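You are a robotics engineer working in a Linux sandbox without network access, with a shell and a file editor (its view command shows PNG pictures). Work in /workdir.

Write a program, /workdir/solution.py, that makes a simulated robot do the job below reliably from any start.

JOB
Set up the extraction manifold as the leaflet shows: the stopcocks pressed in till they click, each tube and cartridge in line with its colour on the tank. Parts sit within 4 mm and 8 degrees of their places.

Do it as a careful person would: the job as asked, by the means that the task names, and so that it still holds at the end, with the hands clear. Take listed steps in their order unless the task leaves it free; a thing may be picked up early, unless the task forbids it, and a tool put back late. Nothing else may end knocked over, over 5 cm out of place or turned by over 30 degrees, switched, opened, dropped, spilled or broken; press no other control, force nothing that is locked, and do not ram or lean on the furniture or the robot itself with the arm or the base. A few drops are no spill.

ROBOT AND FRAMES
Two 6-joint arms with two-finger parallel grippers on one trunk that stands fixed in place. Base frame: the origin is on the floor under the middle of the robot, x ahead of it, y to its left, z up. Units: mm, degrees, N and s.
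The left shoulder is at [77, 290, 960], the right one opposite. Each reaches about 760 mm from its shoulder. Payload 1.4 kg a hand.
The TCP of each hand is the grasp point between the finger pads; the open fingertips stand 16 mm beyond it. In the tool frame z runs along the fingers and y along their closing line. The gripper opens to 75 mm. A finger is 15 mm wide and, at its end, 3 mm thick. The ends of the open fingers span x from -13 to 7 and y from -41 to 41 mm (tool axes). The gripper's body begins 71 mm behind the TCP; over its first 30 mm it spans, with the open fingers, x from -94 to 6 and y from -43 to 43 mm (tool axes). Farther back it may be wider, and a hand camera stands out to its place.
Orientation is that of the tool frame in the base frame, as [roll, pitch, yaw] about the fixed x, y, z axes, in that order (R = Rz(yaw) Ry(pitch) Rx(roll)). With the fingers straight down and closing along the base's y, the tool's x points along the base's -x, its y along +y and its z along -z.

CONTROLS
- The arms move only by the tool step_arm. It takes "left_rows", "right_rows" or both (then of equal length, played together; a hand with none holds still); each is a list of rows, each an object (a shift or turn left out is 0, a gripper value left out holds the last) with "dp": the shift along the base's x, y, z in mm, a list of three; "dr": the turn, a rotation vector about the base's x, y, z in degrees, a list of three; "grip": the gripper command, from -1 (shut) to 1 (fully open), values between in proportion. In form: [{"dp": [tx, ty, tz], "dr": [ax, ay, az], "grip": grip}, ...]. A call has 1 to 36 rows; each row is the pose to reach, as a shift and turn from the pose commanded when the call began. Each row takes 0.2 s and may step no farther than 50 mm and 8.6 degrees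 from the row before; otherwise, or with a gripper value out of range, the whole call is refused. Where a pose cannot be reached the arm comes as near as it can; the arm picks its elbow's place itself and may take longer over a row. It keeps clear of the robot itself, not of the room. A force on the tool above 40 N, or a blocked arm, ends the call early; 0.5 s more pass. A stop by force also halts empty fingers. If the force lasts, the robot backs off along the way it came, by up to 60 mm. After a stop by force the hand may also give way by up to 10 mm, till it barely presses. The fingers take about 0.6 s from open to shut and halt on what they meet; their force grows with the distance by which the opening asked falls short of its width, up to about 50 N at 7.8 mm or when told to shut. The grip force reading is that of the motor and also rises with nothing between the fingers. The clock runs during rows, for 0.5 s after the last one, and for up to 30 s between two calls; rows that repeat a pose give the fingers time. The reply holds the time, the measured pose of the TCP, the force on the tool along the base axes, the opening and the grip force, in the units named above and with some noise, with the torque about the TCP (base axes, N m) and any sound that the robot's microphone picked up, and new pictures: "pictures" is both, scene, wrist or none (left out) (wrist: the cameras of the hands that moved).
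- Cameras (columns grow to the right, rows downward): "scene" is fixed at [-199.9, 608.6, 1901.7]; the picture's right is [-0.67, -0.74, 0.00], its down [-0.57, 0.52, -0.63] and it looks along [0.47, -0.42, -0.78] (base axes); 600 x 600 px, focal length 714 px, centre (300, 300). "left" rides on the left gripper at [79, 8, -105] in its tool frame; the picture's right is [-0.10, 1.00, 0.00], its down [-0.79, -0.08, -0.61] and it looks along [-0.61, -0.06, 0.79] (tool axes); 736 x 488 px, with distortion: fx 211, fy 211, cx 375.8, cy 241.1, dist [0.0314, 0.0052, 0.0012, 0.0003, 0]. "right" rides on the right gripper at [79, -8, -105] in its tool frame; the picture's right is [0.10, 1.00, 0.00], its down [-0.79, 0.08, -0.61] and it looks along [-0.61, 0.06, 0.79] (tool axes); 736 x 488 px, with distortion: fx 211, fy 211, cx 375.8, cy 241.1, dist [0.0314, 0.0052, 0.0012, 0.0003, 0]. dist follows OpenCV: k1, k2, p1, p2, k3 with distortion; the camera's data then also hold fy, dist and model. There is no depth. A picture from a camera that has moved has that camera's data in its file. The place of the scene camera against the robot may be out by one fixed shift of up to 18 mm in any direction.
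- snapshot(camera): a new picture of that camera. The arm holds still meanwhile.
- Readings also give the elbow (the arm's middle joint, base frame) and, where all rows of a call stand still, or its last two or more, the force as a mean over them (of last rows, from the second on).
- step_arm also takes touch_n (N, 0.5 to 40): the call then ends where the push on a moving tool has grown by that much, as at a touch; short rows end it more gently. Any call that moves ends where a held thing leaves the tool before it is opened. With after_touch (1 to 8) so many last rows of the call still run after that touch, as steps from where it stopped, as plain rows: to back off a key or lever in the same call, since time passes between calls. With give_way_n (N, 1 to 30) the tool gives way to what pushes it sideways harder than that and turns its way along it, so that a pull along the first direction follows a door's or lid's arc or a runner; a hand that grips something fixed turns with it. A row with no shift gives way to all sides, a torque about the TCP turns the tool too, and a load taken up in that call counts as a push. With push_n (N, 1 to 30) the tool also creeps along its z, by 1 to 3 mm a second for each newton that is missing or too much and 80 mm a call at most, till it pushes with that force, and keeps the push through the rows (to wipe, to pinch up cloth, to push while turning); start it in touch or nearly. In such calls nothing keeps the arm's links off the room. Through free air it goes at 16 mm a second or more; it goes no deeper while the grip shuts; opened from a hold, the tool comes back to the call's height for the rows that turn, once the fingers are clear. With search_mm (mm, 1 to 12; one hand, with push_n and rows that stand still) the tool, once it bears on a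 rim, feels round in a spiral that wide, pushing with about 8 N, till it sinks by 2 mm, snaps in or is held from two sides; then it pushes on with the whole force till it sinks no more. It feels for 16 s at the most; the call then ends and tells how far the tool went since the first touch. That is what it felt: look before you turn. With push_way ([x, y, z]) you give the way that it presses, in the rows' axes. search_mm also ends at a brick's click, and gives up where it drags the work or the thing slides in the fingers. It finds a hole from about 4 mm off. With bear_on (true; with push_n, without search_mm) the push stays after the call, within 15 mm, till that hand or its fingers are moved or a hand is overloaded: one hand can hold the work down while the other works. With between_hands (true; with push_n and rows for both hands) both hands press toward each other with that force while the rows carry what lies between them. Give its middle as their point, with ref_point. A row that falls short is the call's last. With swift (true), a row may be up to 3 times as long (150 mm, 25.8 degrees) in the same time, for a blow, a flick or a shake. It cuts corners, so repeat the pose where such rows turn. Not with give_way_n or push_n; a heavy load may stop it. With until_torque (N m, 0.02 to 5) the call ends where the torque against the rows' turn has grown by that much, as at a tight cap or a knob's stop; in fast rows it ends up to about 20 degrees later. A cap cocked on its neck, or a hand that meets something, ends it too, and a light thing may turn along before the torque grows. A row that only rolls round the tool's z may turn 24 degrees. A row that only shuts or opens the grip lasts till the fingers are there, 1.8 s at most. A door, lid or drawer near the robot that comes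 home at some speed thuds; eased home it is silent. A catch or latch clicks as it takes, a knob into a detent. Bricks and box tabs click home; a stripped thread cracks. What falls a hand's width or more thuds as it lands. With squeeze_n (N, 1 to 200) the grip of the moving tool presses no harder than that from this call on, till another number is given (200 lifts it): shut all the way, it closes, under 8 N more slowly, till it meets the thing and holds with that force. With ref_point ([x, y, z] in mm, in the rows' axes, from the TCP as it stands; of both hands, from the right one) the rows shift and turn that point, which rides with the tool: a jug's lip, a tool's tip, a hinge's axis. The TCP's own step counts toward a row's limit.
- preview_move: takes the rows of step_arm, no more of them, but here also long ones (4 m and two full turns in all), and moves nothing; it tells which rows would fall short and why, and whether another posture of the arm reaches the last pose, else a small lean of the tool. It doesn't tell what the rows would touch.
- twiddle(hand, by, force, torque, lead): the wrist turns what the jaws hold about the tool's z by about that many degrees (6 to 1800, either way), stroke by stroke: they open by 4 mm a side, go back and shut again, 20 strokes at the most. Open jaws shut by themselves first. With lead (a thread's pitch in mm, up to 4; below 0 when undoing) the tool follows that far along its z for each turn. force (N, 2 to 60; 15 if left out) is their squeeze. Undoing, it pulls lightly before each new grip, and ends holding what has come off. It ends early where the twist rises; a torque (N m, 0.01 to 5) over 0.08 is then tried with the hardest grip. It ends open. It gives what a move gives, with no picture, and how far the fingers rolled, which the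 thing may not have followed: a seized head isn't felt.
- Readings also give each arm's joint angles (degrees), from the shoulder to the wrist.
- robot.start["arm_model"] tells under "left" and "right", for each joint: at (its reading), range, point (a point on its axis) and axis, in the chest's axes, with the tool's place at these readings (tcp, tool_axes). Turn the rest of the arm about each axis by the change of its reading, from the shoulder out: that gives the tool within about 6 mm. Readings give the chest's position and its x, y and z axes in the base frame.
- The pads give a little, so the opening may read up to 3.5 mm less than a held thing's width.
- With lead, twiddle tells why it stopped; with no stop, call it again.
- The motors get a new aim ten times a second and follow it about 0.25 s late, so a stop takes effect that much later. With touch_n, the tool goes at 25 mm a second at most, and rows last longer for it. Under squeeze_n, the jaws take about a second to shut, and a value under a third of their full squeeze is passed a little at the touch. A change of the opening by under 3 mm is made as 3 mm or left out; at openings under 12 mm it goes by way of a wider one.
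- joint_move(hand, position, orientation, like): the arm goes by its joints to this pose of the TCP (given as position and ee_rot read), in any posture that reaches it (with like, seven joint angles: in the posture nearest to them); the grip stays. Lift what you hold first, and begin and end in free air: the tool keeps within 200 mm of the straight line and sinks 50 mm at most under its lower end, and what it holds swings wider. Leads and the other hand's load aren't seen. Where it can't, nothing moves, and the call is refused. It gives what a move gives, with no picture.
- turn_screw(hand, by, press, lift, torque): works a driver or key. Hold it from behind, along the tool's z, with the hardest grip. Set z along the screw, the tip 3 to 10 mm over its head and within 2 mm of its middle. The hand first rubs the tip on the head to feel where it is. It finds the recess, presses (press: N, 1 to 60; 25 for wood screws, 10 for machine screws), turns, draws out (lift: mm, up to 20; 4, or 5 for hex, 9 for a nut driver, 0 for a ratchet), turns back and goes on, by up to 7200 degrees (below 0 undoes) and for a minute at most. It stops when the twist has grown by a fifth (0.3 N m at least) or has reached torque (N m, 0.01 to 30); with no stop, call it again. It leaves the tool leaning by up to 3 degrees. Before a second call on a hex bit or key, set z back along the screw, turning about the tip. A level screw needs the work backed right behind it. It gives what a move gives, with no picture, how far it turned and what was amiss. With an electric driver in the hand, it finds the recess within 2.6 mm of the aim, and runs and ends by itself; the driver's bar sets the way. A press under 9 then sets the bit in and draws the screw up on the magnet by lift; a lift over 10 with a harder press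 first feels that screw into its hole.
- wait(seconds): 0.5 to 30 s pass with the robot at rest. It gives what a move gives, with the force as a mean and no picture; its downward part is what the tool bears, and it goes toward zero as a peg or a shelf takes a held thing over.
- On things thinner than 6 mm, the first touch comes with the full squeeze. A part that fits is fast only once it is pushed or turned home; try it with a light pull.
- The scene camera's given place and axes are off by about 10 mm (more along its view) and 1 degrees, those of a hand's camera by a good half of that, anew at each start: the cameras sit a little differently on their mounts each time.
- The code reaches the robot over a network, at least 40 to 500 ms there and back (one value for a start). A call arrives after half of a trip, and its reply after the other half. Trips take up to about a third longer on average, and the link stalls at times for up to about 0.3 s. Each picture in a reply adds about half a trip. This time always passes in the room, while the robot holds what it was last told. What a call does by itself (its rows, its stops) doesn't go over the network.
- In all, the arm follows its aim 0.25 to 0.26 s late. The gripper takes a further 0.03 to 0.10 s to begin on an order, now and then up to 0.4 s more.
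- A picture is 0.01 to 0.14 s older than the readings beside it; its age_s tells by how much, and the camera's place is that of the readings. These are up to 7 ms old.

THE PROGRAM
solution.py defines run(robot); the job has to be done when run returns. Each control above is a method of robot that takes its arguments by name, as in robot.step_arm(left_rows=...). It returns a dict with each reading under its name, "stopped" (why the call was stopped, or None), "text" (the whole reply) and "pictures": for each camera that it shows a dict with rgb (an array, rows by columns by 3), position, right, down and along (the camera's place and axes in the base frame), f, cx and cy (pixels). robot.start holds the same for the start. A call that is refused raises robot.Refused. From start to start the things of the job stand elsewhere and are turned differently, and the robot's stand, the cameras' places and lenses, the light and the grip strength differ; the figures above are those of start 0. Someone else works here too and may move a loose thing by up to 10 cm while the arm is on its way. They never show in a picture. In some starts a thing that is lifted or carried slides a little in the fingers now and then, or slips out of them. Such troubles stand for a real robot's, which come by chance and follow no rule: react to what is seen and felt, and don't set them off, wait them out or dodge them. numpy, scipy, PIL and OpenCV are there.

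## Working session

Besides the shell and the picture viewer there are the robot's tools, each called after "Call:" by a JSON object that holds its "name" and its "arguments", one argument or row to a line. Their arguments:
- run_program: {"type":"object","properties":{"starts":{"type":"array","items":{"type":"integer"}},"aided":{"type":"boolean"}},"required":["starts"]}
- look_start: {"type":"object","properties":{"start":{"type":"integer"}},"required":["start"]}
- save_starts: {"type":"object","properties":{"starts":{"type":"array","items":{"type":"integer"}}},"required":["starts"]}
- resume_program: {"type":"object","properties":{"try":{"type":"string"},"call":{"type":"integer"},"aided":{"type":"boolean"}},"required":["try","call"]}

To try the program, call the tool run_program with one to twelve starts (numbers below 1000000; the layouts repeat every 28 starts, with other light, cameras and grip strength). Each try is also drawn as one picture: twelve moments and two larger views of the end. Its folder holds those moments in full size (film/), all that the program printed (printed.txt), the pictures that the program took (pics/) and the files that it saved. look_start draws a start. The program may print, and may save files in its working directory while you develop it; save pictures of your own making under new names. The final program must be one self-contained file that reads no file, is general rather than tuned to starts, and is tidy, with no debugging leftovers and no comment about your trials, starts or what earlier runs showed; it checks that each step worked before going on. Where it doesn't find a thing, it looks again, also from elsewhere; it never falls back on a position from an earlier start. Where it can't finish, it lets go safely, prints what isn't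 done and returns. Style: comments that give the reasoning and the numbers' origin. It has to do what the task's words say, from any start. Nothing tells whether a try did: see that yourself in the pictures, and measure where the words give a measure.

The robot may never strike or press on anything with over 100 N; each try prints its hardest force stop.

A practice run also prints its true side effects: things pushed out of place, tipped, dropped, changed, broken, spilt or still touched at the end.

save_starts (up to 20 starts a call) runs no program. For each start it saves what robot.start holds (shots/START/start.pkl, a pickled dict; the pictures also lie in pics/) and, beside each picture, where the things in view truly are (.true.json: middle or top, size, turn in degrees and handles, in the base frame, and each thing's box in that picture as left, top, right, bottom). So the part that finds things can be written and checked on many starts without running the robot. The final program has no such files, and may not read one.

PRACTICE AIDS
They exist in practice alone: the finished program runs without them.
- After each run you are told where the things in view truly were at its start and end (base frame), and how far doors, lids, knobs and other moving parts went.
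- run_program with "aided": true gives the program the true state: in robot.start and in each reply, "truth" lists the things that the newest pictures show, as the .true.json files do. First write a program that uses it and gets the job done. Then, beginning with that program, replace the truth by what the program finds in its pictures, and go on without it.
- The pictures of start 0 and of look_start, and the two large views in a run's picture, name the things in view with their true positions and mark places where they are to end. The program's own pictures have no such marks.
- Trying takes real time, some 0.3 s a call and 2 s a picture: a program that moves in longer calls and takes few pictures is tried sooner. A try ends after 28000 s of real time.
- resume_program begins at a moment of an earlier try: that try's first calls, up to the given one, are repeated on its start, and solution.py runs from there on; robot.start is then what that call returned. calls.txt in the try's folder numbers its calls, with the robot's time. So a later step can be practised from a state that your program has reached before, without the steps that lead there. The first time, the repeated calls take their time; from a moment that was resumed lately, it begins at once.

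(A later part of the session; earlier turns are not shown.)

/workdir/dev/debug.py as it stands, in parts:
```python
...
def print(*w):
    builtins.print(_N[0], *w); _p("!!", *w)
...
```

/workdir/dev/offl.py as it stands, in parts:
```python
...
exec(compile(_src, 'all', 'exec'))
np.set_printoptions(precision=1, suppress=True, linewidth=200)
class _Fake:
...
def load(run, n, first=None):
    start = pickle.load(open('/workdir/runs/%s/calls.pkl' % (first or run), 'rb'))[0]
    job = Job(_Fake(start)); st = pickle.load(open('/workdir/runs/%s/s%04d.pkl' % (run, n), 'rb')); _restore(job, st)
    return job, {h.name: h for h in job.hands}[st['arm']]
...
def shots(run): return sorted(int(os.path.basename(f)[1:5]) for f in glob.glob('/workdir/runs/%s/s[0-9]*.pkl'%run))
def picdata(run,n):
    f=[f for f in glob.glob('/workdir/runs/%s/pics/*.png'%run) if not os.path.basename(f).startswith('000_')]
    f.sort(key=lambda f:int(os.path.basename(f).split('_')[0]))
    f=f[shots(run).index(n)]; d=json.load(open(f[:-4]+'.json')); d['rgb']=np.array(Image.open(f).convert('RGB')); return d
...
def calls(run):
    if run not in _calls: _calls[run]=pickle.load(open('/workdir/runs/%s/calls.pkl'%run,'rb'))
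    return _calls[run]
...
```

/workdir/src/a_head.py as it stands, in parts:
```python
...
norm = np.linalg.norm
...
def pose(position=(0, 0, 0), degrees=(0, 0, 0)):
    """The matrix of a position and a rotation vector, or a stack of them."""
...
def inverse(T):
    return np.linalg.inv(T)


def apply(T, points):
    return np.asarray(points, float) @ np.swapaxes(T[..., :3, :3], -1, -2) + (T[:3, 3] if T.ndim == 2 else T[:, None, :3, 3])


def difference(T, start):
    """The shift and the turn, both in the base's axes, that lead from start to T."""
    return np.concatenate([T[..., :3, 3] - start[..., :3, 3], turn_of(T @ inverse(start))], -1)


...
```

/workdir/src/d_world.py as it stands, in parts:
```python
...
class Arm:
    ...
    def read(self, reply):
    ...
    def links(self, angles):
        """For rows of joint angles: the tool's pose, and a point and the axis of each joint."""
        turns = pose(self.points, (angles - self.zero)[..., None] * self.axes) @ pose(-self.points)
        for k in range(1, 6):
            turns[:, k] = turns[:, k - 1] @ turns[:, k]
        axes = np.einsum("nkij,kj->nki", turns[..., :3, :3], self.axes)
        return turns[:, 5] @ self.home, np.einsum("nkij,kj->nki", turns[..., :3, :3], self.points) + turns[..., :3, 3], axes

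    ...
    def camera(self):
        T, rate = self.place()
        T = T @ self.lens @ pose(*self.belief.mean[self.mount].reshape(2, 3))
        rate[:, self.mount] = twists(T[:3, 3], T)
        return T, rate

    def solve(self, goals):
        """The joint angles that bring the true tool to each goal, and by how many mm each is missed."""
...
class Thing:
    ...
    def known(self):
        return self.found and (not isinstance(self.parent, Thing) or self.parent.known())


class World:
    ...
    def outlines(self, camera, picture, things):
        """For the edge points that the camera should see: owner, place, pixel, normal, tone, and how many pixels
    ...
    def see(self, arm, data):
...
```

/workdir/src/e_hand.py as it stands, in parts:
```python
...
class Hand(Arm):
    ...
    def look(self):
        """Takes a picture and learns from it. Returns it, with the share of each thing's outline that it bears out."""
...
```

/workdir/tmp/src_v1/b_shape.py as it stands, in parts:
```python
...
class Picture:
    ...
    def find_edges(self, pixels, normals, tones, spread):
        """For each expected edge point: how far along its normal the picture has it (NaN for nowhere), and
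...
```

```bash
cd /workdir/dev && cat > t3.py <<'E'
from offl import *
np.set_printoptions(precision=2)
def seq(run,a,b,name):
    job,_=load(run,shots(run)[0]); h={x.name:x for x in job.hands}[name]; cs=calls(run)[1]
    h.read(cs[a-2][2])
    for n in range(a,b+1):
        _,k,rep=cs[n-1]; q0=h.angles.copy(); T0=h.reading.copy()
        if name+'_rows' not in k: h.read(rep); print(n,'other',h.angles-q0); continue
        r=k[name+'_rows'][-1]; step=np.r_[r['dp'],r['dr']]
        tool,points,axes=h.links(q0[None]); J=np.concatenate([np.cross(np.radians(axes),tool[:,None,:3,3]-points),axes],2)[0]
        dq=np.linalg.solve(J.T,step); h.read(rep)
        print(n,len(k[name+'_rows']),'cmd',dq,'got',h.angles-q0,'dp',difference(h.reading,T0)[:3],'F',h.force, 't %.1f'%rep['time_s'])
seq('011_start6',470,492,'right'); print(); seq('011_start13',428,452,'right')
E
python t3.py
```

```text
470 1 cmd [ 0.26 -1.75  7.88 -6.05  0.39  0.47] got [ 0.3 -0.7  6.2 -4.6  0.4  0.7] dp [ -3.2   0.5 -23.3] F [-2.6 -2.4 -1. ] t 759.6
471 1 cmd [ 0. -0. -0.  0. -0. -0.] got [ 0.   0.  -0.2  0.   0.   0. ] dp [0.  0.4 1.2] F [-1.01 -1.47 -1.16] t 760.5
472 other [0. 0. 0. 0. 0. 0.]
473 3 cmd [ 0.12 -0.5   2.16 -2.    0.05 -0.33] got [ 0.1 -0.6  2.3 -1.8  0.   0. ] dp [-1.4  0.  -5.3] F [ 1.06  1.27 -0.41] t 763.5
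474 1 cmd [ 0. -0. -0.  0. -0. -0.] got [0. 0. 0. 0. 0. 0.] dp [0.  0.  0.1] F [-0.2  -0.17 -0.81] t 764.3
475 other [0. 0. 0. 0. 0. 0.]
476 3 cmd [ 0.    0.34 -0.09 -0.24  0.01 -0.1 ] got [ 0.1  0.1  0.1 -0.4  0.1 -0.1] dp [ 0.2  1.1 -0.2] F [-1.05 -1.93 -0.36] t 768.2
477 3 cmd [-0.05  0.17  0.18 -0.25 -0.01 -0.09] got [-0.1  0.   0.4 -0.4  0.   0. ] dp [ 0.3 -0.1 -1.7] F [2.05 1.84 0.7 ] t 769.5
478 3 cmd [-0.04  0.12  0.27 -0.3  -0.04 -0.1 ] got [ 0.   0.   0.3 -0.4  0.   0. ] dp [ 0.1  0.2 -1.8] F [2.   2.1  0.86] t 770.7
479 3 cmd [-0.05  0.06  0.39 -0.36 -0.04 -0.1 ] got [ 0.   0.   1.  -0.8  0.   0. ] dp [ 0.2 -1.3 -4.8] F [3.62 3.56 0.47] t 772.0
480 3 cmd [ 0.01  0.22  0.11 -0.28 -0.02 -0.07] got [ 0.   0.4 -1.2  0.6  0.   0. ] dp [0.7 1.8 2.5] F [-0.6  -0.82 -0.05] t 773.2
481 3 cmd [-0.   -0.02 -1.05  1.08 -0.    0.  ] got [ 0.   0.  -0.9  0.9  0.  -0.1] dp [0.  0.3 4.9] F [-1.47 -1.18  0.24] t 774.4
482 1 cmd [ 0. -0. -0.  0. -0. -0.] got [0. 0. 0. 0. 0. 0.] dp [ 0.  -0.1 -0.1] F [ 0.28 -0.35  0.85] t 775.3
483 other [0. 0. 0. 0. 0. 0.]
484 1 cmd [-0.    0.01 -0.27  0.26  0.   -0.01] got [0. 0. 0. 0. 0. 0.] dp [-0.2  0.1  0.2] F [ 0.2 -0.9 -0.6] t 778.1
485 1 cmd [ 0. -0. -0.  0. -0. -0.] got [0. 0. 0. 0. 0. 0.] dp [ 0.1  0.  -0.1] F [ 0.14 -0.17 -0.1 ] t 779.0
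486 other [0. 0. 0. 0. 0. 0.]
487 3 cmd [ 0.06  0.15 -0.83  1.13  0.42 -0.33] got [ 0.   0.  -0.5  0.7  0.  -0.3] dp [ 0.1 -1.4  2. ] F [-3.41 -3.68 -0.88] t 782.3
488 1 cmd [ 0. -0. -0.  0. -0. -0.] got [0. 0. 0. 0. 0. 0.] dp [0.  0.  0.1] F [-2.92 -2.97 -0.25] t 783.1
489 other [ 0.   0.  -0.1  0.   0.   0. ]
490 3 cmd [ 0.02 -0.03  0.57 -0.42  0.13  0.01] got [ 0.   0.   1.  -0.2  0.2 -0.2] dp [-1.3 -1.4 -6.6] F [-0.41 -0.5  -0.43] t 786.2
491 3 cmd [-0.01  0.22  0.25 -0.62  0.03  0.12] got [ 0.1  0.2 -0.3 -0.1  0.3  0. ] dp [0.5 0.1 0.5] F [-2.7  -2.56  0.17] t 787.5
492 3 cmd [-0.01  0.13  0.37 -0.59 -0.07  0.12] got [ 0.   0.   0.4 -0.4  0.   0. ] dp [ 0.   0.5 -1.7] F [0.33 0.12 1.19] t 788.7

428 1 cmd [-0.2  -3.7  11.26 -7.59  0.12  0.15] got [-0.2 -3.  10.2 -6.9  0.   0.1] dp [ -1.1  -4.5 -21. ] F [5.3 6.  0.5] t 670.2
429 1 cmd [-0. -0. -0. -0. -0. -0.] got [ 0.   0.   0.3 -0.1  0.   0. ] dp [-0.1 -0.5 -1.2] F [3.25 4.66 0.29] t 671.0
430 other [-0.1  0.   0.   0.   0.   0. ]
431 3 cmd [-0.07 -0.92  2.96 -3.26  0.15 -0.14] got [-0.1 -0.9  2.7 -3.1  0.2  0.1] dp [ 2.7  0.4 -1.8] F [3.52 4.83 0.73] t 674.6
432 1 cmd [-0. -0. -0. -0. -0. -0.] got [0. 0. 0. 0. 0. 0.] dp [0.  0.  0.1] F [3.45 4.29 0.15] t 675.4
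433 other [0. 0. 0. 0. 0. 0.]
434 3 cmd [-0.02  0.32 -0.19  0.1  -0.15 -0.01] got [ 0.   0.   0.5 -0.5  0.   0. ] dp [ 0.   0.  -1.9] F [ 1.56  1.93 -0.07] t 678.5
435 3 cmd [-0.01  0.38 -0.33  0.22 -0.14 -0.  ] got [ 0.   0.1 -0.5  0.1  0.   0. ] dp [1.  0.8 1.8] F [-4.09 -4.34 -0.87] t 679.7
436 3 cmd [ 0.02  0.16  0.03  0.19 -0.09  0.04] got [ 0.   0.   0.7 -0.3  0.   0. ] dp [-1.  -1.1 -4.5] F [1.02 1.62 0.43] t 680.9
437 3 cmd [ 0.03  0.36 -0.24  0.07 -0.08  0.05] got [ 0.   0.9 -1.8  1.  -0.1  0. ] dp [1.  1.6 0.5] F [-2.13 -2.48 -0.63] t 682.1
438 3 cmd [ 0.    0.06 -1.04  0.98  0.    0.  ] got [ 0.   0.2 -1.3  1.1 -0.1  0. ] dp [0.5 0.2 4. ] F [-2.8  -3.47 -0.47] t 683.3
439 1 cmd [-0. -0. -0. -0. -0. -0.] got [0. 0. 0. 0. 0. 0.] dp [0.1 0.  0. ] F [-2.42 -3.01 -0.65] t 684.1
440 other [ 0.   0.  -0.1  0.   0.   0. ]
441 1 cmd [ 0.   -0.04  0.53 -0.49  0.   -0.  ] got [ 0.  -0.1  0.9 -0.1  0.1  0. ] dp [-1.4 -1.4 -4.1] F [2.2 3.3 1. ] t 686.7
442 1 cmd [-0. -0. -0. -0. -0. -0.] got [-0.1  0.   0.1  0.  -0.1  0. ] dp [-0.1 -0.7 -1.1] F [1.58 2.26 0.8 ] t 687.5
443 other [0. 0. 0. 0. 0. 0.]
444 3 cmd [ 0.07 -0.13 -0.5   0.37  0.09  0.33] got [ 0.2 -0.1 -0.1 -0.3  0.1  0. ] dp [0.2 1.9 2.6] F [-1.   -1.14 -0.95] t 690.7
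445 1 cmd [-0. -0. -0. -0. -0. -0.] got [0. 0. 0. 0. 0. 0.] dp [0.  0.1 0.1] F [-0.61 -0.87 -1.03] t 691.5
446 other [0. 0. 0. 0. 0. 0.]
447 3 cmd [ 0.05 -0.21  0.93 -0.65  0.01  0.17] got [ 0.   0.   0.5 -0.2  0.   0.5] dp [-1.4  0.2 -2.8] F [2.43 3.04 0.39] t 694.5
448 3 cmd [-0.04 -0.16  0.91 -0.83 -0.05 -0.07] got [ 0.  -0.2  1.3 -1.1  0.   0. ] dp [ 0.2 -0.5 -4.1] F [3.7  4.49 0.71] t 695.7
449 3 cmd [-0.   -0.02  0.61 -0.62 -0.03 -0.05] got [ 0.  -0.3  0.8 -0.6  0.   0. ] dp [-0.7 -0.1 -1. ] F [ 1.21  1.67 -0.33] t 696.9
450 3 cmd [-0.04  0.13  0.34 -0.5  -0.06 -0.08] got [ 0.   0.   0.3 -0.5  0.   0. ] dp [ 0.6  0.  -1.2] F [2.36 2.92 0.63] t 698.1
451 3 cmd [-0.    0.08  0.41 -0.46 -0.05 -0.06] got [ 0.   0.   0.4 -0.4  0.   0. ] dp [ 0.4  0.1 -1.3] F [1.8  2.1  0.98] t 699.3
452 3 cmd [ 0.01  0.04  0.28 -0.24 -0.04 -0.05] got [ 0.   0.   0.7 -0.7  0.   0. ] dp [-0.6  0.6 -2.6] F [2.55 3.49 0.96] t 700.5
```

```bash
cd /workdir/dev && cat > t4.py <<'E'
from offl import *
import collections
acc=collections.defaultdict(list)
for run in ['011_start%d'%s for s in (3,5,6,7,9,11)]:
    ns=shots(run)
    for n in ns[10::4]:
        job,h=load(run,n); W=job.world; pic=W.see(h,picdata(run,n)); h.picture=lambda:pic; h.look()
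        things=[t for t in W.things if t.known() and t.name in('cartridge','stopcock','tube')]
        ow,pl,px,no,to,sl=W.outlines(h.camera()[0],pic,things)
        if not len(ow): continue
        sc=norm(sl,axis=1); off,li=pic.find_edges(px,no,to,np.maximum(1.2,1.2*sc))
        for o,p,t,s,f,l,v in zip(ow,pl,to,sc,off,li,sl):
            if s<1.0: continue
            th=W.things[o]; q=apply(inverse(th.pose()),p); r=norm(q[:2])
            kind='side' if abs(v[2])<0.5*s else 'cap'
            zb=int(q[2]//6*6) if kind=='side' else round(q[2])
            if th.name=='stopcock' and r>7: kind,zb,r='handle',0,0
            if th.name=='tube' and kind=='side' or th.name=='cartridge' and zb>=36 and kind=='side': zb=50
            acc[(th.name,kind,zb,round(r,1),int(t))].append((f/s,l))
for k in sorted(acc):
    a=np.array(acc[k]); f=a[:,0]
    if len(a)>60: print(k,len(a),'found %.2f'%np.isfinite(f).mean(),'q',np.nanpercentile(f,[15,50,85]).round(2),'light %.2f'%a[np.isfinite(f),1].mean())
E
sed -i 's/precision=1/precision=2/' offl.py; time python t4.py
```

```text
('cartridge', 'cap', 39, np.float64(7.9), 2) 2853 found 0.91 q [-0.33 -0.16 -0.02] light -0.92
('cartridge', 'cap', 69, np.float64(7.9), 2) 440 found 0.81 q [-0.44 -0.26 -0.07] light -0.86
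('cartridge', 'cap', 70, np.float64(7.9), 2) 2444 found 0.78 q [-0.43 -0.26 -0.09] light -0.83
('cartridge', 'cap', 75, np.float64(9.8), 0) 3443 found 0.95 q [-0.1   0.32  1.64] light 1.00
('cartridge', 'side', 0, np.float64(2.1), 3) 238 found 0.97 q [-0.37  0.12  0.66] light 0.00
('cartridge', 'side', 6, np.float64(7.7), 3) 475 found 0.95 q [-1.58 -0.7   0.28] light 0.14
('cartridge', 'side', 12, np.float64(7.7), 3) 1399 found 0.97 q [-0.85 -0.07  0.3 ] light 0.19
('cartridge', 'side', 18, np.float64(7.7), 3) 928 found 0.98 q [-0.77 -0.1   0.35] light 0.23
('cartridge', 'side', 50, np.float64(7.9), 2) 13335 found 0.76 q [-0.31 -0.08  0.09] light -0.71
('cartridge', 'side', 50, np.float64(9.8), 0) 786 found 0.96 q [-0.22 -0.    0.25] light 1.00
('stopcock', 'cap', 32, np.float64(2.4), 1) 2106 found 0.94 q [-0.65 -0.17  0.3 ] light -1.00
('stopcock', 'cap', 32, np.float64(2.5), 1) 2502 found 0.95 q [-0.6  -0.15  0.33] light -1.00
('stopcock', 'cap', 32, np.float64(6.2), 0) 2632 found 0.73 q [0.25 0.58 1.12] light 1.00
('stopcock', 'handle', 0, 0, 2) 16806 found 0.94 q [-1.04 -0.19  0.29] light -0.88
('stopcock', 'side', 0, np.float64(2.1), 3) 333 found 0.98 q [-0.29 -0.03  0.28] light -0.68
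('stopcock', 'side', 6, np.float64(6.2), 0) 2215 found 0.40 q [-1.92  0.38  2.16] light 1.00
('stopcock', 'side', 12, np.float64(6.2), 0) 3454 found 0.45 q [-2.2  -0.26  1.15] light 1.00
('stopcock', 'side', 18, np.float64(6.2), 0) 4082 found 0.49 q [-0.34  0.19  1.67] light 1.00
('stopcock', 'side', 24, np.float64(6.2), 0) 4273 found 0.59 q [-1.1   0.13  1.03] light 1.00
('stopcock', 'side', 30, np.float64(2.4), 1) 515 found 0.97 q [-0.49 -0.07  0.38] light -1.00
('stopcock', 'side', 30, np.float64(2.5), 1) 624 found 0.95 q [-0.48 -0.11  0.29] light -1.00
('stopcock', 'side', 30, np.float64(6.2), 0) 1859 found 0.75 q [-0.97  0.07  0.49] light 1.00
('tube', 'cap', 64, np.float64(8.1), 2) 2607 found 0.61 q [-0.28 -0.14 -0.03] light -0.97
('tube', 'cap', 96, np.float64(8.1), 2) 1629 found 0.79 q [-0.33 -0.17 -0.04] light -0.96
('tube', 'cap', 97, np.float64(8.1), 2) 338 found 0.78 q [-0.37 -0.18 -0.06] light -0.95
('tube', 'side', 50, np.float64(8.1), 2) 12429 found 0.63 q [-0.35 -0.14  0.11] light -0.73
real	5m7.900s
user	7m38.267s
sys	0m1.888s
```

```bash
cd /workdir && wc -l src/*.py dev/*.py && cat mk.sh && cat src/a_head.py src/b_shape.py
```

```text
    77 src/a_head.py
   187 src/b_shape.py
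   148 src/c_things.py
   373 src/d_world.py
   172 src/e_hand.py
   306 src/f_job.py
    28 dev/base0.py
    28 dev/calviews.py
    79 dev/debug.py
     5 dev/ed.py
    50 dev/errm.py
    24 dev/errm2.py
    24 dev/errm3.py
    31 dev/ex1.py
    33 dev/ex2.py
    26 dev/ex3.py
    21 dev/ex4.py
    29 dev/ex5.py
    19 dev/ex6.py
    21 dev/fing0.py
    62 dev/fing1.py
    55 dev/geo.py
    48 dev/gfit.py
    51 dev/gfit2.py
    23 dev/gfit3.py
    31 dev/kin.py
     9 dev/load.py
    31 dev/meas.py
    53 dev/off1.py
    35 dev/offl.py
    17 dev/prof.py
    21 dev/reach.py
    27 dev/resume.py
   103 dev/sfm.py
    12 dev/sheet.py
    23 dev/slip.py
    29 dev/stiff.py
    15 dev/t1.py
    11 dev/t2.py
    13 dev/t3.py
    22 dev/t4.py
     7 dev/vs.py
  2379 total
#!/bin/sh
cd /workdir; cat src/*.py > solution.py; for f in "$@"; do cat dev/$f.py >> solution.py; done; python -m py_compile solution.py && wc -l solution.py
import cv2
import numpy as np
from scipy.linalg import block_diag
from scipy.spatial import ConvexHull
from scipy.spatial.transform import Rotation

X, Y, Z = np.eye(3)
norm = np.linalg.norm


class Setback(Exception):
    """A step has gone wrong. Looking again and trying anew may mend it."""


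# ---------------------------------------------------------------- poses

def pose(position=(0, 0, 0), degrees=(0, 0, 0)):
    """The matrix of a position and a rotation vector, or a stack of them."""
    shape = np.shape(degrees)
    T = np.zeros(np.broadcast_shapes(np.shape(position), shape)[:-1] + (4, 4))
    T[..., :3, :3] = Rotation.from_rotvec(np.radians(degrees).reshape(-1, 3)).as_matrix().reshape(shape + (3,))
    T[..., :3, 3], T[..., 3, 3] = position, 1
    return T


def frame(position, axes):
    """The pose whose axes are the given columns, squared up."""
    return pose(position, Rotation.from_matrix(axes).as_rotvec(degrees=True))


def turn_of(T):
    return Rotation.from_matrix(T[..., :3, :3]).as_rotvec(degrees=True)


def inverse(T):
    return np.linalg.inv(T)


def apply(T, points):
    return np.asarray(points, float) @ np.swapaxes(T[..., :3, :3], -1, -2) + (T[:3, 3] if T.ndim == 2 else T[:, None, :3, 3])


def difference(T, start):
    """The shift and the turn, both in the base's axes, that lead from start to T."""
    return np.concatenate([T[..., :3, 3] - start[..., :3, 3], turn_of(T @ inverse(start))], -1)


def moved(T, step):
    """T after a shift and a turn about its own origin, both in the base's axes; or after each of many."""
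    step = np.asarray(step, float)
    return pose(T[..., :3, 3] + step[..., :3], step[..., 3:]) @ pose(-T[..., :3, 3]) @ T


def raised(T, height):
    return pose(np.multiply.outer(height, Z)) @ T


def heading_of(v):
    return np.degrees(np.arctan2(v[..., 1], v[..., 0]))


def unit(v):
    return v / (norm(v, axis=-1, keepdims=True) + 1e-12)


def twists(position, axes):
    """What a mm along each axis and a degree about each do: columns of (speed at the origin, spin)."""
    (x, y, z), columns = position, np.zeros((6, 6))
    columns[:3, :3], columns[3:, 3:] = axes[:3, :3], np.radians(axes[:3, :3])
    columns[:3, 3:] = [[0, -z, y], [z, 0, -x], [-y, x, 0]] @ columns[3:, 3:]
    return columns


def grid(*axes):
    return np.stack(np.meshgrid(*axes, indexing="ij"), -1).reshape(-1, len(axes))


# ---------------------------------------------------------------- shapes

# How the inside of an edge compares with what lies beyond it in a picture.
LIGHT, DARK, VIVID, ANY = range(4)
# What a spot on a thing looks like. COLOURED is any of the first three.
BLUE, GREEN, YELLOW, RED, COLOURED, WHITE, BLACK = range(7)
COLOUR_NAMES = ["blue", "green", "yellow"]


class Shape:
    """A thing as edges to measure, marks to find it by, and convex solids that hide and obstruct."""

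    def __init__(self, spacing=4.1):
        self.spacing = spacing
        self.edges = np.zeros((0, 16))   # place, tangent, outward, seen face, hidden face, tone
        self.flanks = np.zeros((0, 5))   # point of an upright cylinder's axis, radius, tone
        self.marks = []                  # place, look, and 1 if the place has that look or -1 if it lacks it
        self.solids = []                 # hull, planes, whether opaque

    def mark(self, xs, ys, z, look, sign=1):
        self.marks += [(np.array([x, y, z], float), look, sign) for x in xs for y in ys]

    def edge(self, place, tangent, outward, seen, hidden, tone):
        columns = [np.broadcast_to(v, place.shape) for v in (place, tangent, outward, seen, hidden)]
        self.edges = np.vstack([self.edges, np.column_stack(columns + [np.full(len(place), tone)])])

    def solid(self, corners, opaque=True):
        hull = ConvexHull(np.array(corners, float))
        self.solids.append((hull, np.unique(hull.equations.round(6), axis=0), opaque))

    def line(self, a, b, outward, seen, hidden, tone, trim=1.5):
        a, b = np.array(a, float), np.array(b, float)
        length = norm(b - a)
        if length > 2 * trim:
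            along = np.linspace(trim, length - trim, int(length / self.spacing) + 2)
            self.edge(a + np.outer(along, unit(b - a)), unit(b - a), outward, seen, hidden, tone)

    def spokes(self, radius, axes=(X, Y)):
        angles = np.linspace(0, 2 * np.pi, max(12, int(7 * radius / self.spacing)), endpoint=False)
        return np.outer(np.cos(angles), axes[0]) + np.outer(np.sin(angles), axes[1])

    def box(self, x, y, z, tone=None, trim=6.0, opaque=True, foot=True):
        """Of a box only the outline counts: the edges between a seen and a hidden face, short of round corners.

        Without foot, the lower edges are left out: what stands on a surface meets it in its own shadow."""
        spans = np.array([x, y, z], float)
        self.solid(grid(*spans), opaque)
        for k in range(3 if tone is not None else 0):
            i, j = (k + 1) % 3, (k + 2) % 3
            for high_i, high_j in np.ndindex(2, 2):
                ends = np.zeros((2, 3))
                ends[:, k], ends[:, i], ends[:, j] = spans[k], spans[i, high_i], spans[j, high_j]
                one, other = np.eye(3)[i] * (2 * high_i - 1), np.eye(3)[j] * (2 * high_j - 1)
                if trim < 2 or k < 2 and (foot or ends[0, 2] == z[1]):
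                    self.line(*ends, one + other, one, other, tone, trim)
                    self.line(*ends, one + other, other, one, tone, trim)

    def cylinder(self, z, radius, tone=None, rims="", x=0, y=0, opaque=True):
        """An upright cylinder. Rims: t, b the outline of its top and bottom; n the top's near arc."""
        axis, out = np.array([x, y, 0.0]), self.spokes(radius)
        self.solid([axis + h * Z + radius * spoke for spoke in self.spokes(0) for h in z], opaque)
        if tone is None:
            return
        low, high = (axis + h * Z + radius * out for h in z)
        along = np.cross(Z, out)
        if "t" in rims:
            self.edge(high, along, out + Z, Z, out, tone)
        if "n" in rims:
            self.edge(high, along, Z, out, -out, tone)
        if "b" in rims:
            self.edge(low, along, -Z, out, -out, tone)
        heights = np.linspace(z[0] + 1.5, z[1] - 1.5, int((z[1] - z[0]) / self.spacing * 1.5) + 1)
        self.flanks = np.vstack([self.flanks, [(x, y, h, radius, tone) for h in heights]])

    def disc(self, centre, radius, tone, axes=(X, Y)):
        out, face = self.spokes(radius, axes), np.cross(*axes)
        self.edge(np.array(centre) + radius * out, np.cross(face, out), out, face, -face, tone)

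    def outline(self, eye):
        """The edge points that face the eye, as rows of place, tangent, outward direction and tone."""
        sight = unit(eye - self.edges[:, :3])
        facing = ((self.edges[:, 9:12] * sight).sum(1) > 0.2) & ((self.edges[:, 12:15] * sight).sum(1) < 0)
        rows = [self.edges[facing][:, np.r_[:9, 15]]]
        axis, radius, tone = np.split(self.flanks, [3, 4], axis=1)
        level = (eye - axis) * (1, 1, 0)
        near = np.minimum(radius / (norm(level, axis=1, keepdims=True) + 1e-9), 0.99)
        for sign in (1, -1):
            side = near * unit(level) + sign * np.sqrt(1 - near ** 2) * np.cross(Z, unit(level))
            rows.append(np.hstack([axis + radius * side, np.broadcast_to(Z, side.shape), side, tone]))
        return np.vstack(rows)

    def hides(self, eye, points, margins):
        """Which points lie behind a solid, seen from the eye, with the solids grown by each point's margin."""
        hidden = np.zeros(len(points), bool)
        rays = (points - eye).T
        for _, planes, opaque in self.solids:
            if opaque:
                rate = planes[:, :3] @ rays + 1e-9
                cross = (margins - (planes[:, :3] @ eye + planes[:, 3])[:, None]) / rate
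                hidden |= np.where(rate < 0, cross, 0).max(0) < np.where(rate > 0, cross, 1).min(0).clip(max=1)
        return hidden

    def skin(self, spacing):
        """Points all over the solids, about that far apart."""
        points = []
        for hull, _, _ in self.solids:
            for corners in hull.points[hull.simplices]:
                n = int(norm(corners - np.roll(corners, 1, 0), axis=1).max() / spacing) + 1
                points += [np.array([i, j, n - i - j]) / n @ corners for i in range(n + 1) for j in range(n + 1 - i)]
        points = np.array(points)
        return points[np.unique((points / spacing * (1.3, 4, 1.3)).round(), axis=0, return_index=True)[1]]

    def distance(self, points, enough):
        """How far each point is outside the solids, or at least `enough`."""
        nearest = np.full(len(points), float(enough))
        for hull, planes, _ in self.solids:
            near = ((points > hull.min_bound - enough) & (points < hull.max_bound + enough)).all(1)
            to_faces = (points[near] @ planes[:, :3].T + planes[:, 3]).max(1)
            nearest[near] = np.minimum(nearest[near], to_faces)
        return nearest


# ---------------------------------------------------------------- pictures

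class Picture:
    def __init__(self, data):
        self.rgb = np.asarray(data["rgb"], np.float32)
        self.size = np.array(self.rgb.shape[1::-1])
        self.focus = np.array([data["f"], data.get("fy", data["f"])])
        self.middle = np.array([data["cx"], data["cy"]])
        self.distortion = data.get("dist", np.zeros(5))
        self.looks = None

    def pixels(self, points):
        """Pixels of points in the camera's frame, by OpenCV's lens model."""
        depth = np.maximum(points[..., 2], 1.0)
        x, y = points[..., 0] / depth, points[..., 1] / depth
        k1, k2, p1, p2, k3 = self.distortion
        r = x * x + y * y
        gain = 1 + r * (k1 + r * (k2 + r * k3))
        bent = np.stack([x * gain + 2 * p1 * x * y + p2 * (r + 2 * x * x),
                         y * gain + 2 * p2 * x * y + p1 * (r + 2 * y * y)], -1)
        return np.clip(bent * self.focus + self.middle, -1e4, 1e4)

    def shows(self, pixels, margin=6):
        return ((pixels > margin) & (pixels < self.size - 1 - margin)).all(-1)

    def sample(self, pixels):
        """Colours at an array of rows by columns of pixels."""
        return cv2.remap(self.rgb, pixels.astype(np.float32), None, cv2.INTER_CUBIC, borderMode=cv2.BORDER_REPLICATE)

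    def classify(self, grey):
        """For each look, how much each pixel has it, from 0 to 1. The table's grey takes out the camera's cast."""
        red, green, blue = np.moveaxis(self.rgb / grey, 2, 0)
        high, low = np.maximum(np.maximum(red, green), blue), np.minimum(np.minimum(red, green), blue)
        leads = [blue - np.maximum(red, green), green - np.maximum(red, blue),
                 np.minimum(red, green) - blue - 1.2 * np.abs(red - green) + 0.3 * np.maximum(red - green, 0),
                 red - 1.3 * np.maximum(green, blue)]
        hues = [np.clip((lead / (high + 0.15) - 0.1) / 0.12, 0, 1) for lead in leads]
        # White parts are about twice as bright as the table, the black ones half as bright.
        self.looks = np.array(hues + [np.maximum.reduce(hues[:3]), np.clip((low - 1.25) / 0.3, 0, 1),
                                      np.clip((0.8 - high) / 0.2, 0, 1)], np.float32)

    def find_edges(self, pixels, normals, tones, spread):
        """For each expected edge point: how far along its normal the picture has it (NaN for nowhere), and
        whether it is lighter inside. Spread is how far off the expectation may be, in pixels."""
        reach = min(2.5 * spread.max(), 40) + 3
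        steps = np.arange(-reach, reach + 0.1, 0.5)
        line = pixels[:, None] + steps[:, None] * normals[:, None]
        beside = normals[:, None, ::-1] * (1, -1)
        profile = sum(self.sample(line + k * beside) for k in (-1, 0, 1)) / 3
        slope = norm(profile[:, 4:-2] - profile[:, 2:-4], axis=2)
        inside, outside, steps = profile[:, :-6], profile[:, 6:], steps[3:-3]
        lighter = inside.mean(2) - outside.mean(2)
        richer = np.ptp(inside, axis=2) - np.ptp(outside, axis=2)
        contrast = np.choose(tones[:, None], [lighter, -lighter, np.where(richer > 20, richer, 0), np.abs(lighter)])
        peak = np.zeros(slope.shape, bool)
        peak[:, 1:-1] = (slope[:, 1:-1] > slope[:, :-2]) & (slope[:, 1:-1] >= slope[:, 2:])
        # A step of 10 grey levels stands clear of the grain; beyond 60, nearness alone decides.
        score = peak * (contrast > 10) * np.minimum(contrast, 60) * np.exp(-0.5 * (steps / spread[:, None]) ** 2)
        rows, best = np.arange(len(pixels)), np.clip(score.argmax(1), 1, len(steps) - 2)
        before, at, after = (slope[rows, best + k] for k in (-1, 0, 1))
        offset = steps[best] + 0.25 * (before - after) / np.minimum(before - 2 * at + after, -1e-6)
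        found = (score[rows, best] > 0) & (np.abs(steps[best]) < 2.5 * spread)
        return np.where(found, offset, np.nan), np.sign(lighter[rows, best])
```

```bash
cd /workdir && cat src/c_things.py
```

```text
# ---------------------------------------------------------------- the things of the job
# All sizes were measured on the parts. Each thing's origin is under its middle; as the robot sees it, its x points
# to the right and its y away. Only the make of the things is known here; where they are is found in the pictures.

TABLE = 740.0                               # the bench's nominal height; the arms' bases are measured against it
PORTS = np.array([-94, -64, -34, 34, 64, 94.0])   # labels, rack holes and lid ports, along x
SLOTS = np.arange(-100, 101, 40.0)          # the places on the two boards
MAT = 8.0                                   # a board's thickness
LABEL_Y, LABEL_Z = -42.5, 62.7
TANK_FLOOR, TANK_RIM = 8.0, 125.0
RACK_FLOOR, RACK_TOP = 7.3, 62.0
LID_SEAT, LID_UNDERSIDE, PORT_TOP = 97.0, 29.5, 46.6
COCK_ROW, COCK_FOOT, COCK_TIP, COCK_TOP = -65.0, 4.0, 8.0, 32.0
CARTRIDGE_TIP = 8.0


def tank_shape():
    """Glass gives no sure edges, so the tank is measured by its six labels and its gauge."""
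    shape = Shape()
    for x in PORTS:
        corners = np.array([x, LABEL_Y, LABEL_Z]) + np.array([(-1, 0, -1), (1, 0, -1), (1, 0, 1), (-1, 0, 1)]) * (11.4, 0, 10.45)
        for k, outward in enumerate((-Z, X, Z, -X)):
            shape.line(corners[k], corners[(k + 1) % 4], outward, -Y, Y, VIVID, 3)
        shape.box((x - 11.4, x + 11.4), (LABEL_Y, -41.5), (40, 73.1))
    shape.disc((0, -67.9, 27), 18.3, LIGHT, (X, Z))
    shape.solid([(0, y, 27) + 20 * spoke for spoke in shape.spokes(0, (X, Z)) for y in (-67.9, -42)])
    shape.box((118, 141), (-6, 6), (46, 58))
    for side in (-1, 1):
        shape.box((-118, 118), sorted((36 * side, 42 * side)), (0, TANK_RIM), opaque=False)
        shape.box(sorted((112 * side, 118 * side)), (-42, 42), (0, TANK_RIM), opaque=False)
    shape.mark(PORTS, [LABEL_Y], LABEL_Z, COLOURED)
    shape.mark([-124, 0, 124], [LABEL_Y], LABEL_Z, COLOURED, -1)
    shape.mark([-64, 64], [LABEL_Y], LABEL_Z + 24, COLOURED, -1)
    shape.mark([0], [-55], 47, BLACK)
    return shape


def rack_shape():
    shape = Shape()
    shape.box((-107.9, 107.9), (-21, 21), (RACK_TOP - 3, RACK_TOP), LIGHT, 7)
    shape.box((-107.9, 107.9), (-21, 21), (22, 26))
    shape.box((-108.1, 108.1), (-30.1, 30.1), (1.4, 6.4), LIGHT, 7)
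    shape.cylinder((RACK_TOP, 108.5), 6.9, ANY, "tb")
    for x in PORTS:
        shape.disc((x, 0, RACK_TOP), 8.65, DARK)
    shape.mark([-100, -79, -49, -20, 20, 49, 79, 100], [-15, 15], RACK_TOP, WHITE)
    shape.mark([-100, -60, -20, 20, 60, 100], [31], RACK_TOP, WHITE, -1)
    shape.mark([-122, 122], [0, 15], RACK_TOP, WHITE, -1)
    shape.mark([0], [0], 85, WHITE, -1)
    return shape


def lid_shape():
    shape = Shape()
    shape.box((-133.3, 133.3), (-45.4, 45.4), (LID_UNDERSIDE, 38), LIGHT, 4)
    shape.cylinder((38, 63.5), 11.9, DARK, "tb")
    for x in PORTS:
        shape.cylinder((38, PORT_TOP), 6, DARK, "tb", x)
        shape.disc((x, 0, PORT_TOP), 2.6, DARK)
    for x, y in grid((-126, 126), (-30, 30)):
        shape.cylinder((0, LID_UNDERSIDE), 3, x=x, y=y)
    shape.mark([-124, -62, 0, 62, 124], [-37, 37], 38, WHITE)
    shape.mark([-124, -62, 0, 62, 124], [-60, 54], 38, WHITE, -1)
    shape.mark([-146, 146], [-30, 30], 38, WHITE, -1)
    return shape


def tube_board_shape():
    shape = Shape(6.1)
    shape.box((-138.9, 138.9), (-179.3, 28.8), (0, MAT), VIVID, foot=False)
    shape.box((-120.3, 120.3), (-17.3, 17.3), (MAT, MAT + 39.9), LIGHT, foot=False)
    shape.mark([-114, -40, 40, 114], [-11], MAT + 40, WHITE)
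    shape.mark([-120, -80, -40, 0, 40, 80, 120], [0], MAT + 80, COLOURED, -1)
    return shape


def cartridge_board_shape():
    shape = Shape(6.1)
    shape.box((-123.9, 123.9), (-84.7, 153.3), (0, MAT), VIVID, foot=False)
    shape.box((-118.2, 118.2), (-16, 16), (MAT, MAT + 36.1), LIGHT, foot=False)
    shape.box((-116, 116), (COCK_ROW - 11, COCK_ROW + 11), (MAT, MAT + 12.6), LIGHT, foot=False)
    shape.mark([-112, -40, 40, 112], [-10], MAT + 36, WHITE)
    shape.mark([-112, -40, 40, 112], [COCK_ROW], MAT + 12.6, WHITE)
    shape.mark([-120, -80, -40, 0, 40, 80, 120], [0], MAT + 55, COLOURED, -1)
    return shape


def tube_shape():
    shape = Shape()
    shape.cylinder((64.3, 96.5), 8.1, VIVID, "nb")
    shape.cylinder((0, 100), 8)
    shape.mark([0], [0], 80, COLOURED)
    return shape


def stopcock_shape():
    shape = Shape(3.1)
    shape.cylinder((COCK_TIP, COCK_TOP), 6.2, LIGHT, "t")
    shape.cylinder((0, COCK_TIP), 2.1, ANY)
    shape.disc((0, 0, COCK_TOP), 2.45, DARK)
    shape.box((-1.4, 1.4), (-13.8, -8.1), (9.9, 22.9), VIVID, 1)
    shape.mark([0], [-11], 17, RED)
    return shape


def cartridge_shape():
    shape = Shape()
    shape.cylinder((39.2, 69.5), 7.9, VIVID, "nb")
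    shape.cylinder((73, 75), 9.8)
    shape.disc((0, 0, 75), 9.8, LIGHT)
    shape.cylinder((CARTRIDGE_TIP, 24), 7.7, ANY)
    shape.cylinder((24, 39.2), 7.7)
    shape.cylinder((0, CARTRIDGE_TIP), 2.1, ANY)
    shape.mark([0], [0], 54, COLOURED)
    return shape


# The outline of a finger as its own camera sees it, from the outer side round the tip to the pad's far edge,
# in tool axes with y counted outward from the pad.
FINGER_OUTLINE = np.array([(7, 19.6, -45.1), (6.9, 13.4, -30.1), (6.3, 6.75, -12.5), (6.45, 3.5, 5.1), (5.85, 2.05, 15.4),
                           (4.6, -0.1, 15.5), (-5.3, -0.75, 13.4), (-27.1, 0, -11.4), (-49.15, 1.5, -36.8)])
OPEN = 75.0


def finger_shape(width):
    shape = Shape()
    sections = [[(x, y, z) for x in (6.5, far) for y in (0, thickness)]
                for z, far, thickness in ((16, -5, 2.5), (5, -14, 3.6), (-12, -28, 6.8), (-62, -75, 26))]
    for side in (1, -1):
        for upper, lower in zip(sections, sections[1:]):
            shape.solid((np.array(upper + lower) + width / 2 * Y) * (1, side, 1))
        outline = (FINGER_OUTLINE + width / 2 * Y) * (1, side, 1)
        # The outline was measured on the open hand and holds for that alone.
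        for a, b, outward in zip(outline, outline[1:], [Y] * 4 + [Z, Z - 2 * Y, -Y, -Y] if width > OPEN - 1 else []):
            shape.line(a, b, outward * (1, side, 1), X, -X, DARK, 1)
    return shape


def gripper_shape():
    """The gripper behind its fingers: the body, the wrist, and the camera on its stick."""
    shape = Shape()
    shape.box((-94, 10), (-50, 50), (-90, -60))
    shape.cylinder((-210, -90), 32, x=-44)
    shape.box((66, 102), (-24, 24), (-140, -103), opaque=False)
    shape.box((-15, 66), (-12, 12), (-160, -122), opaque=False)
    return shape
```

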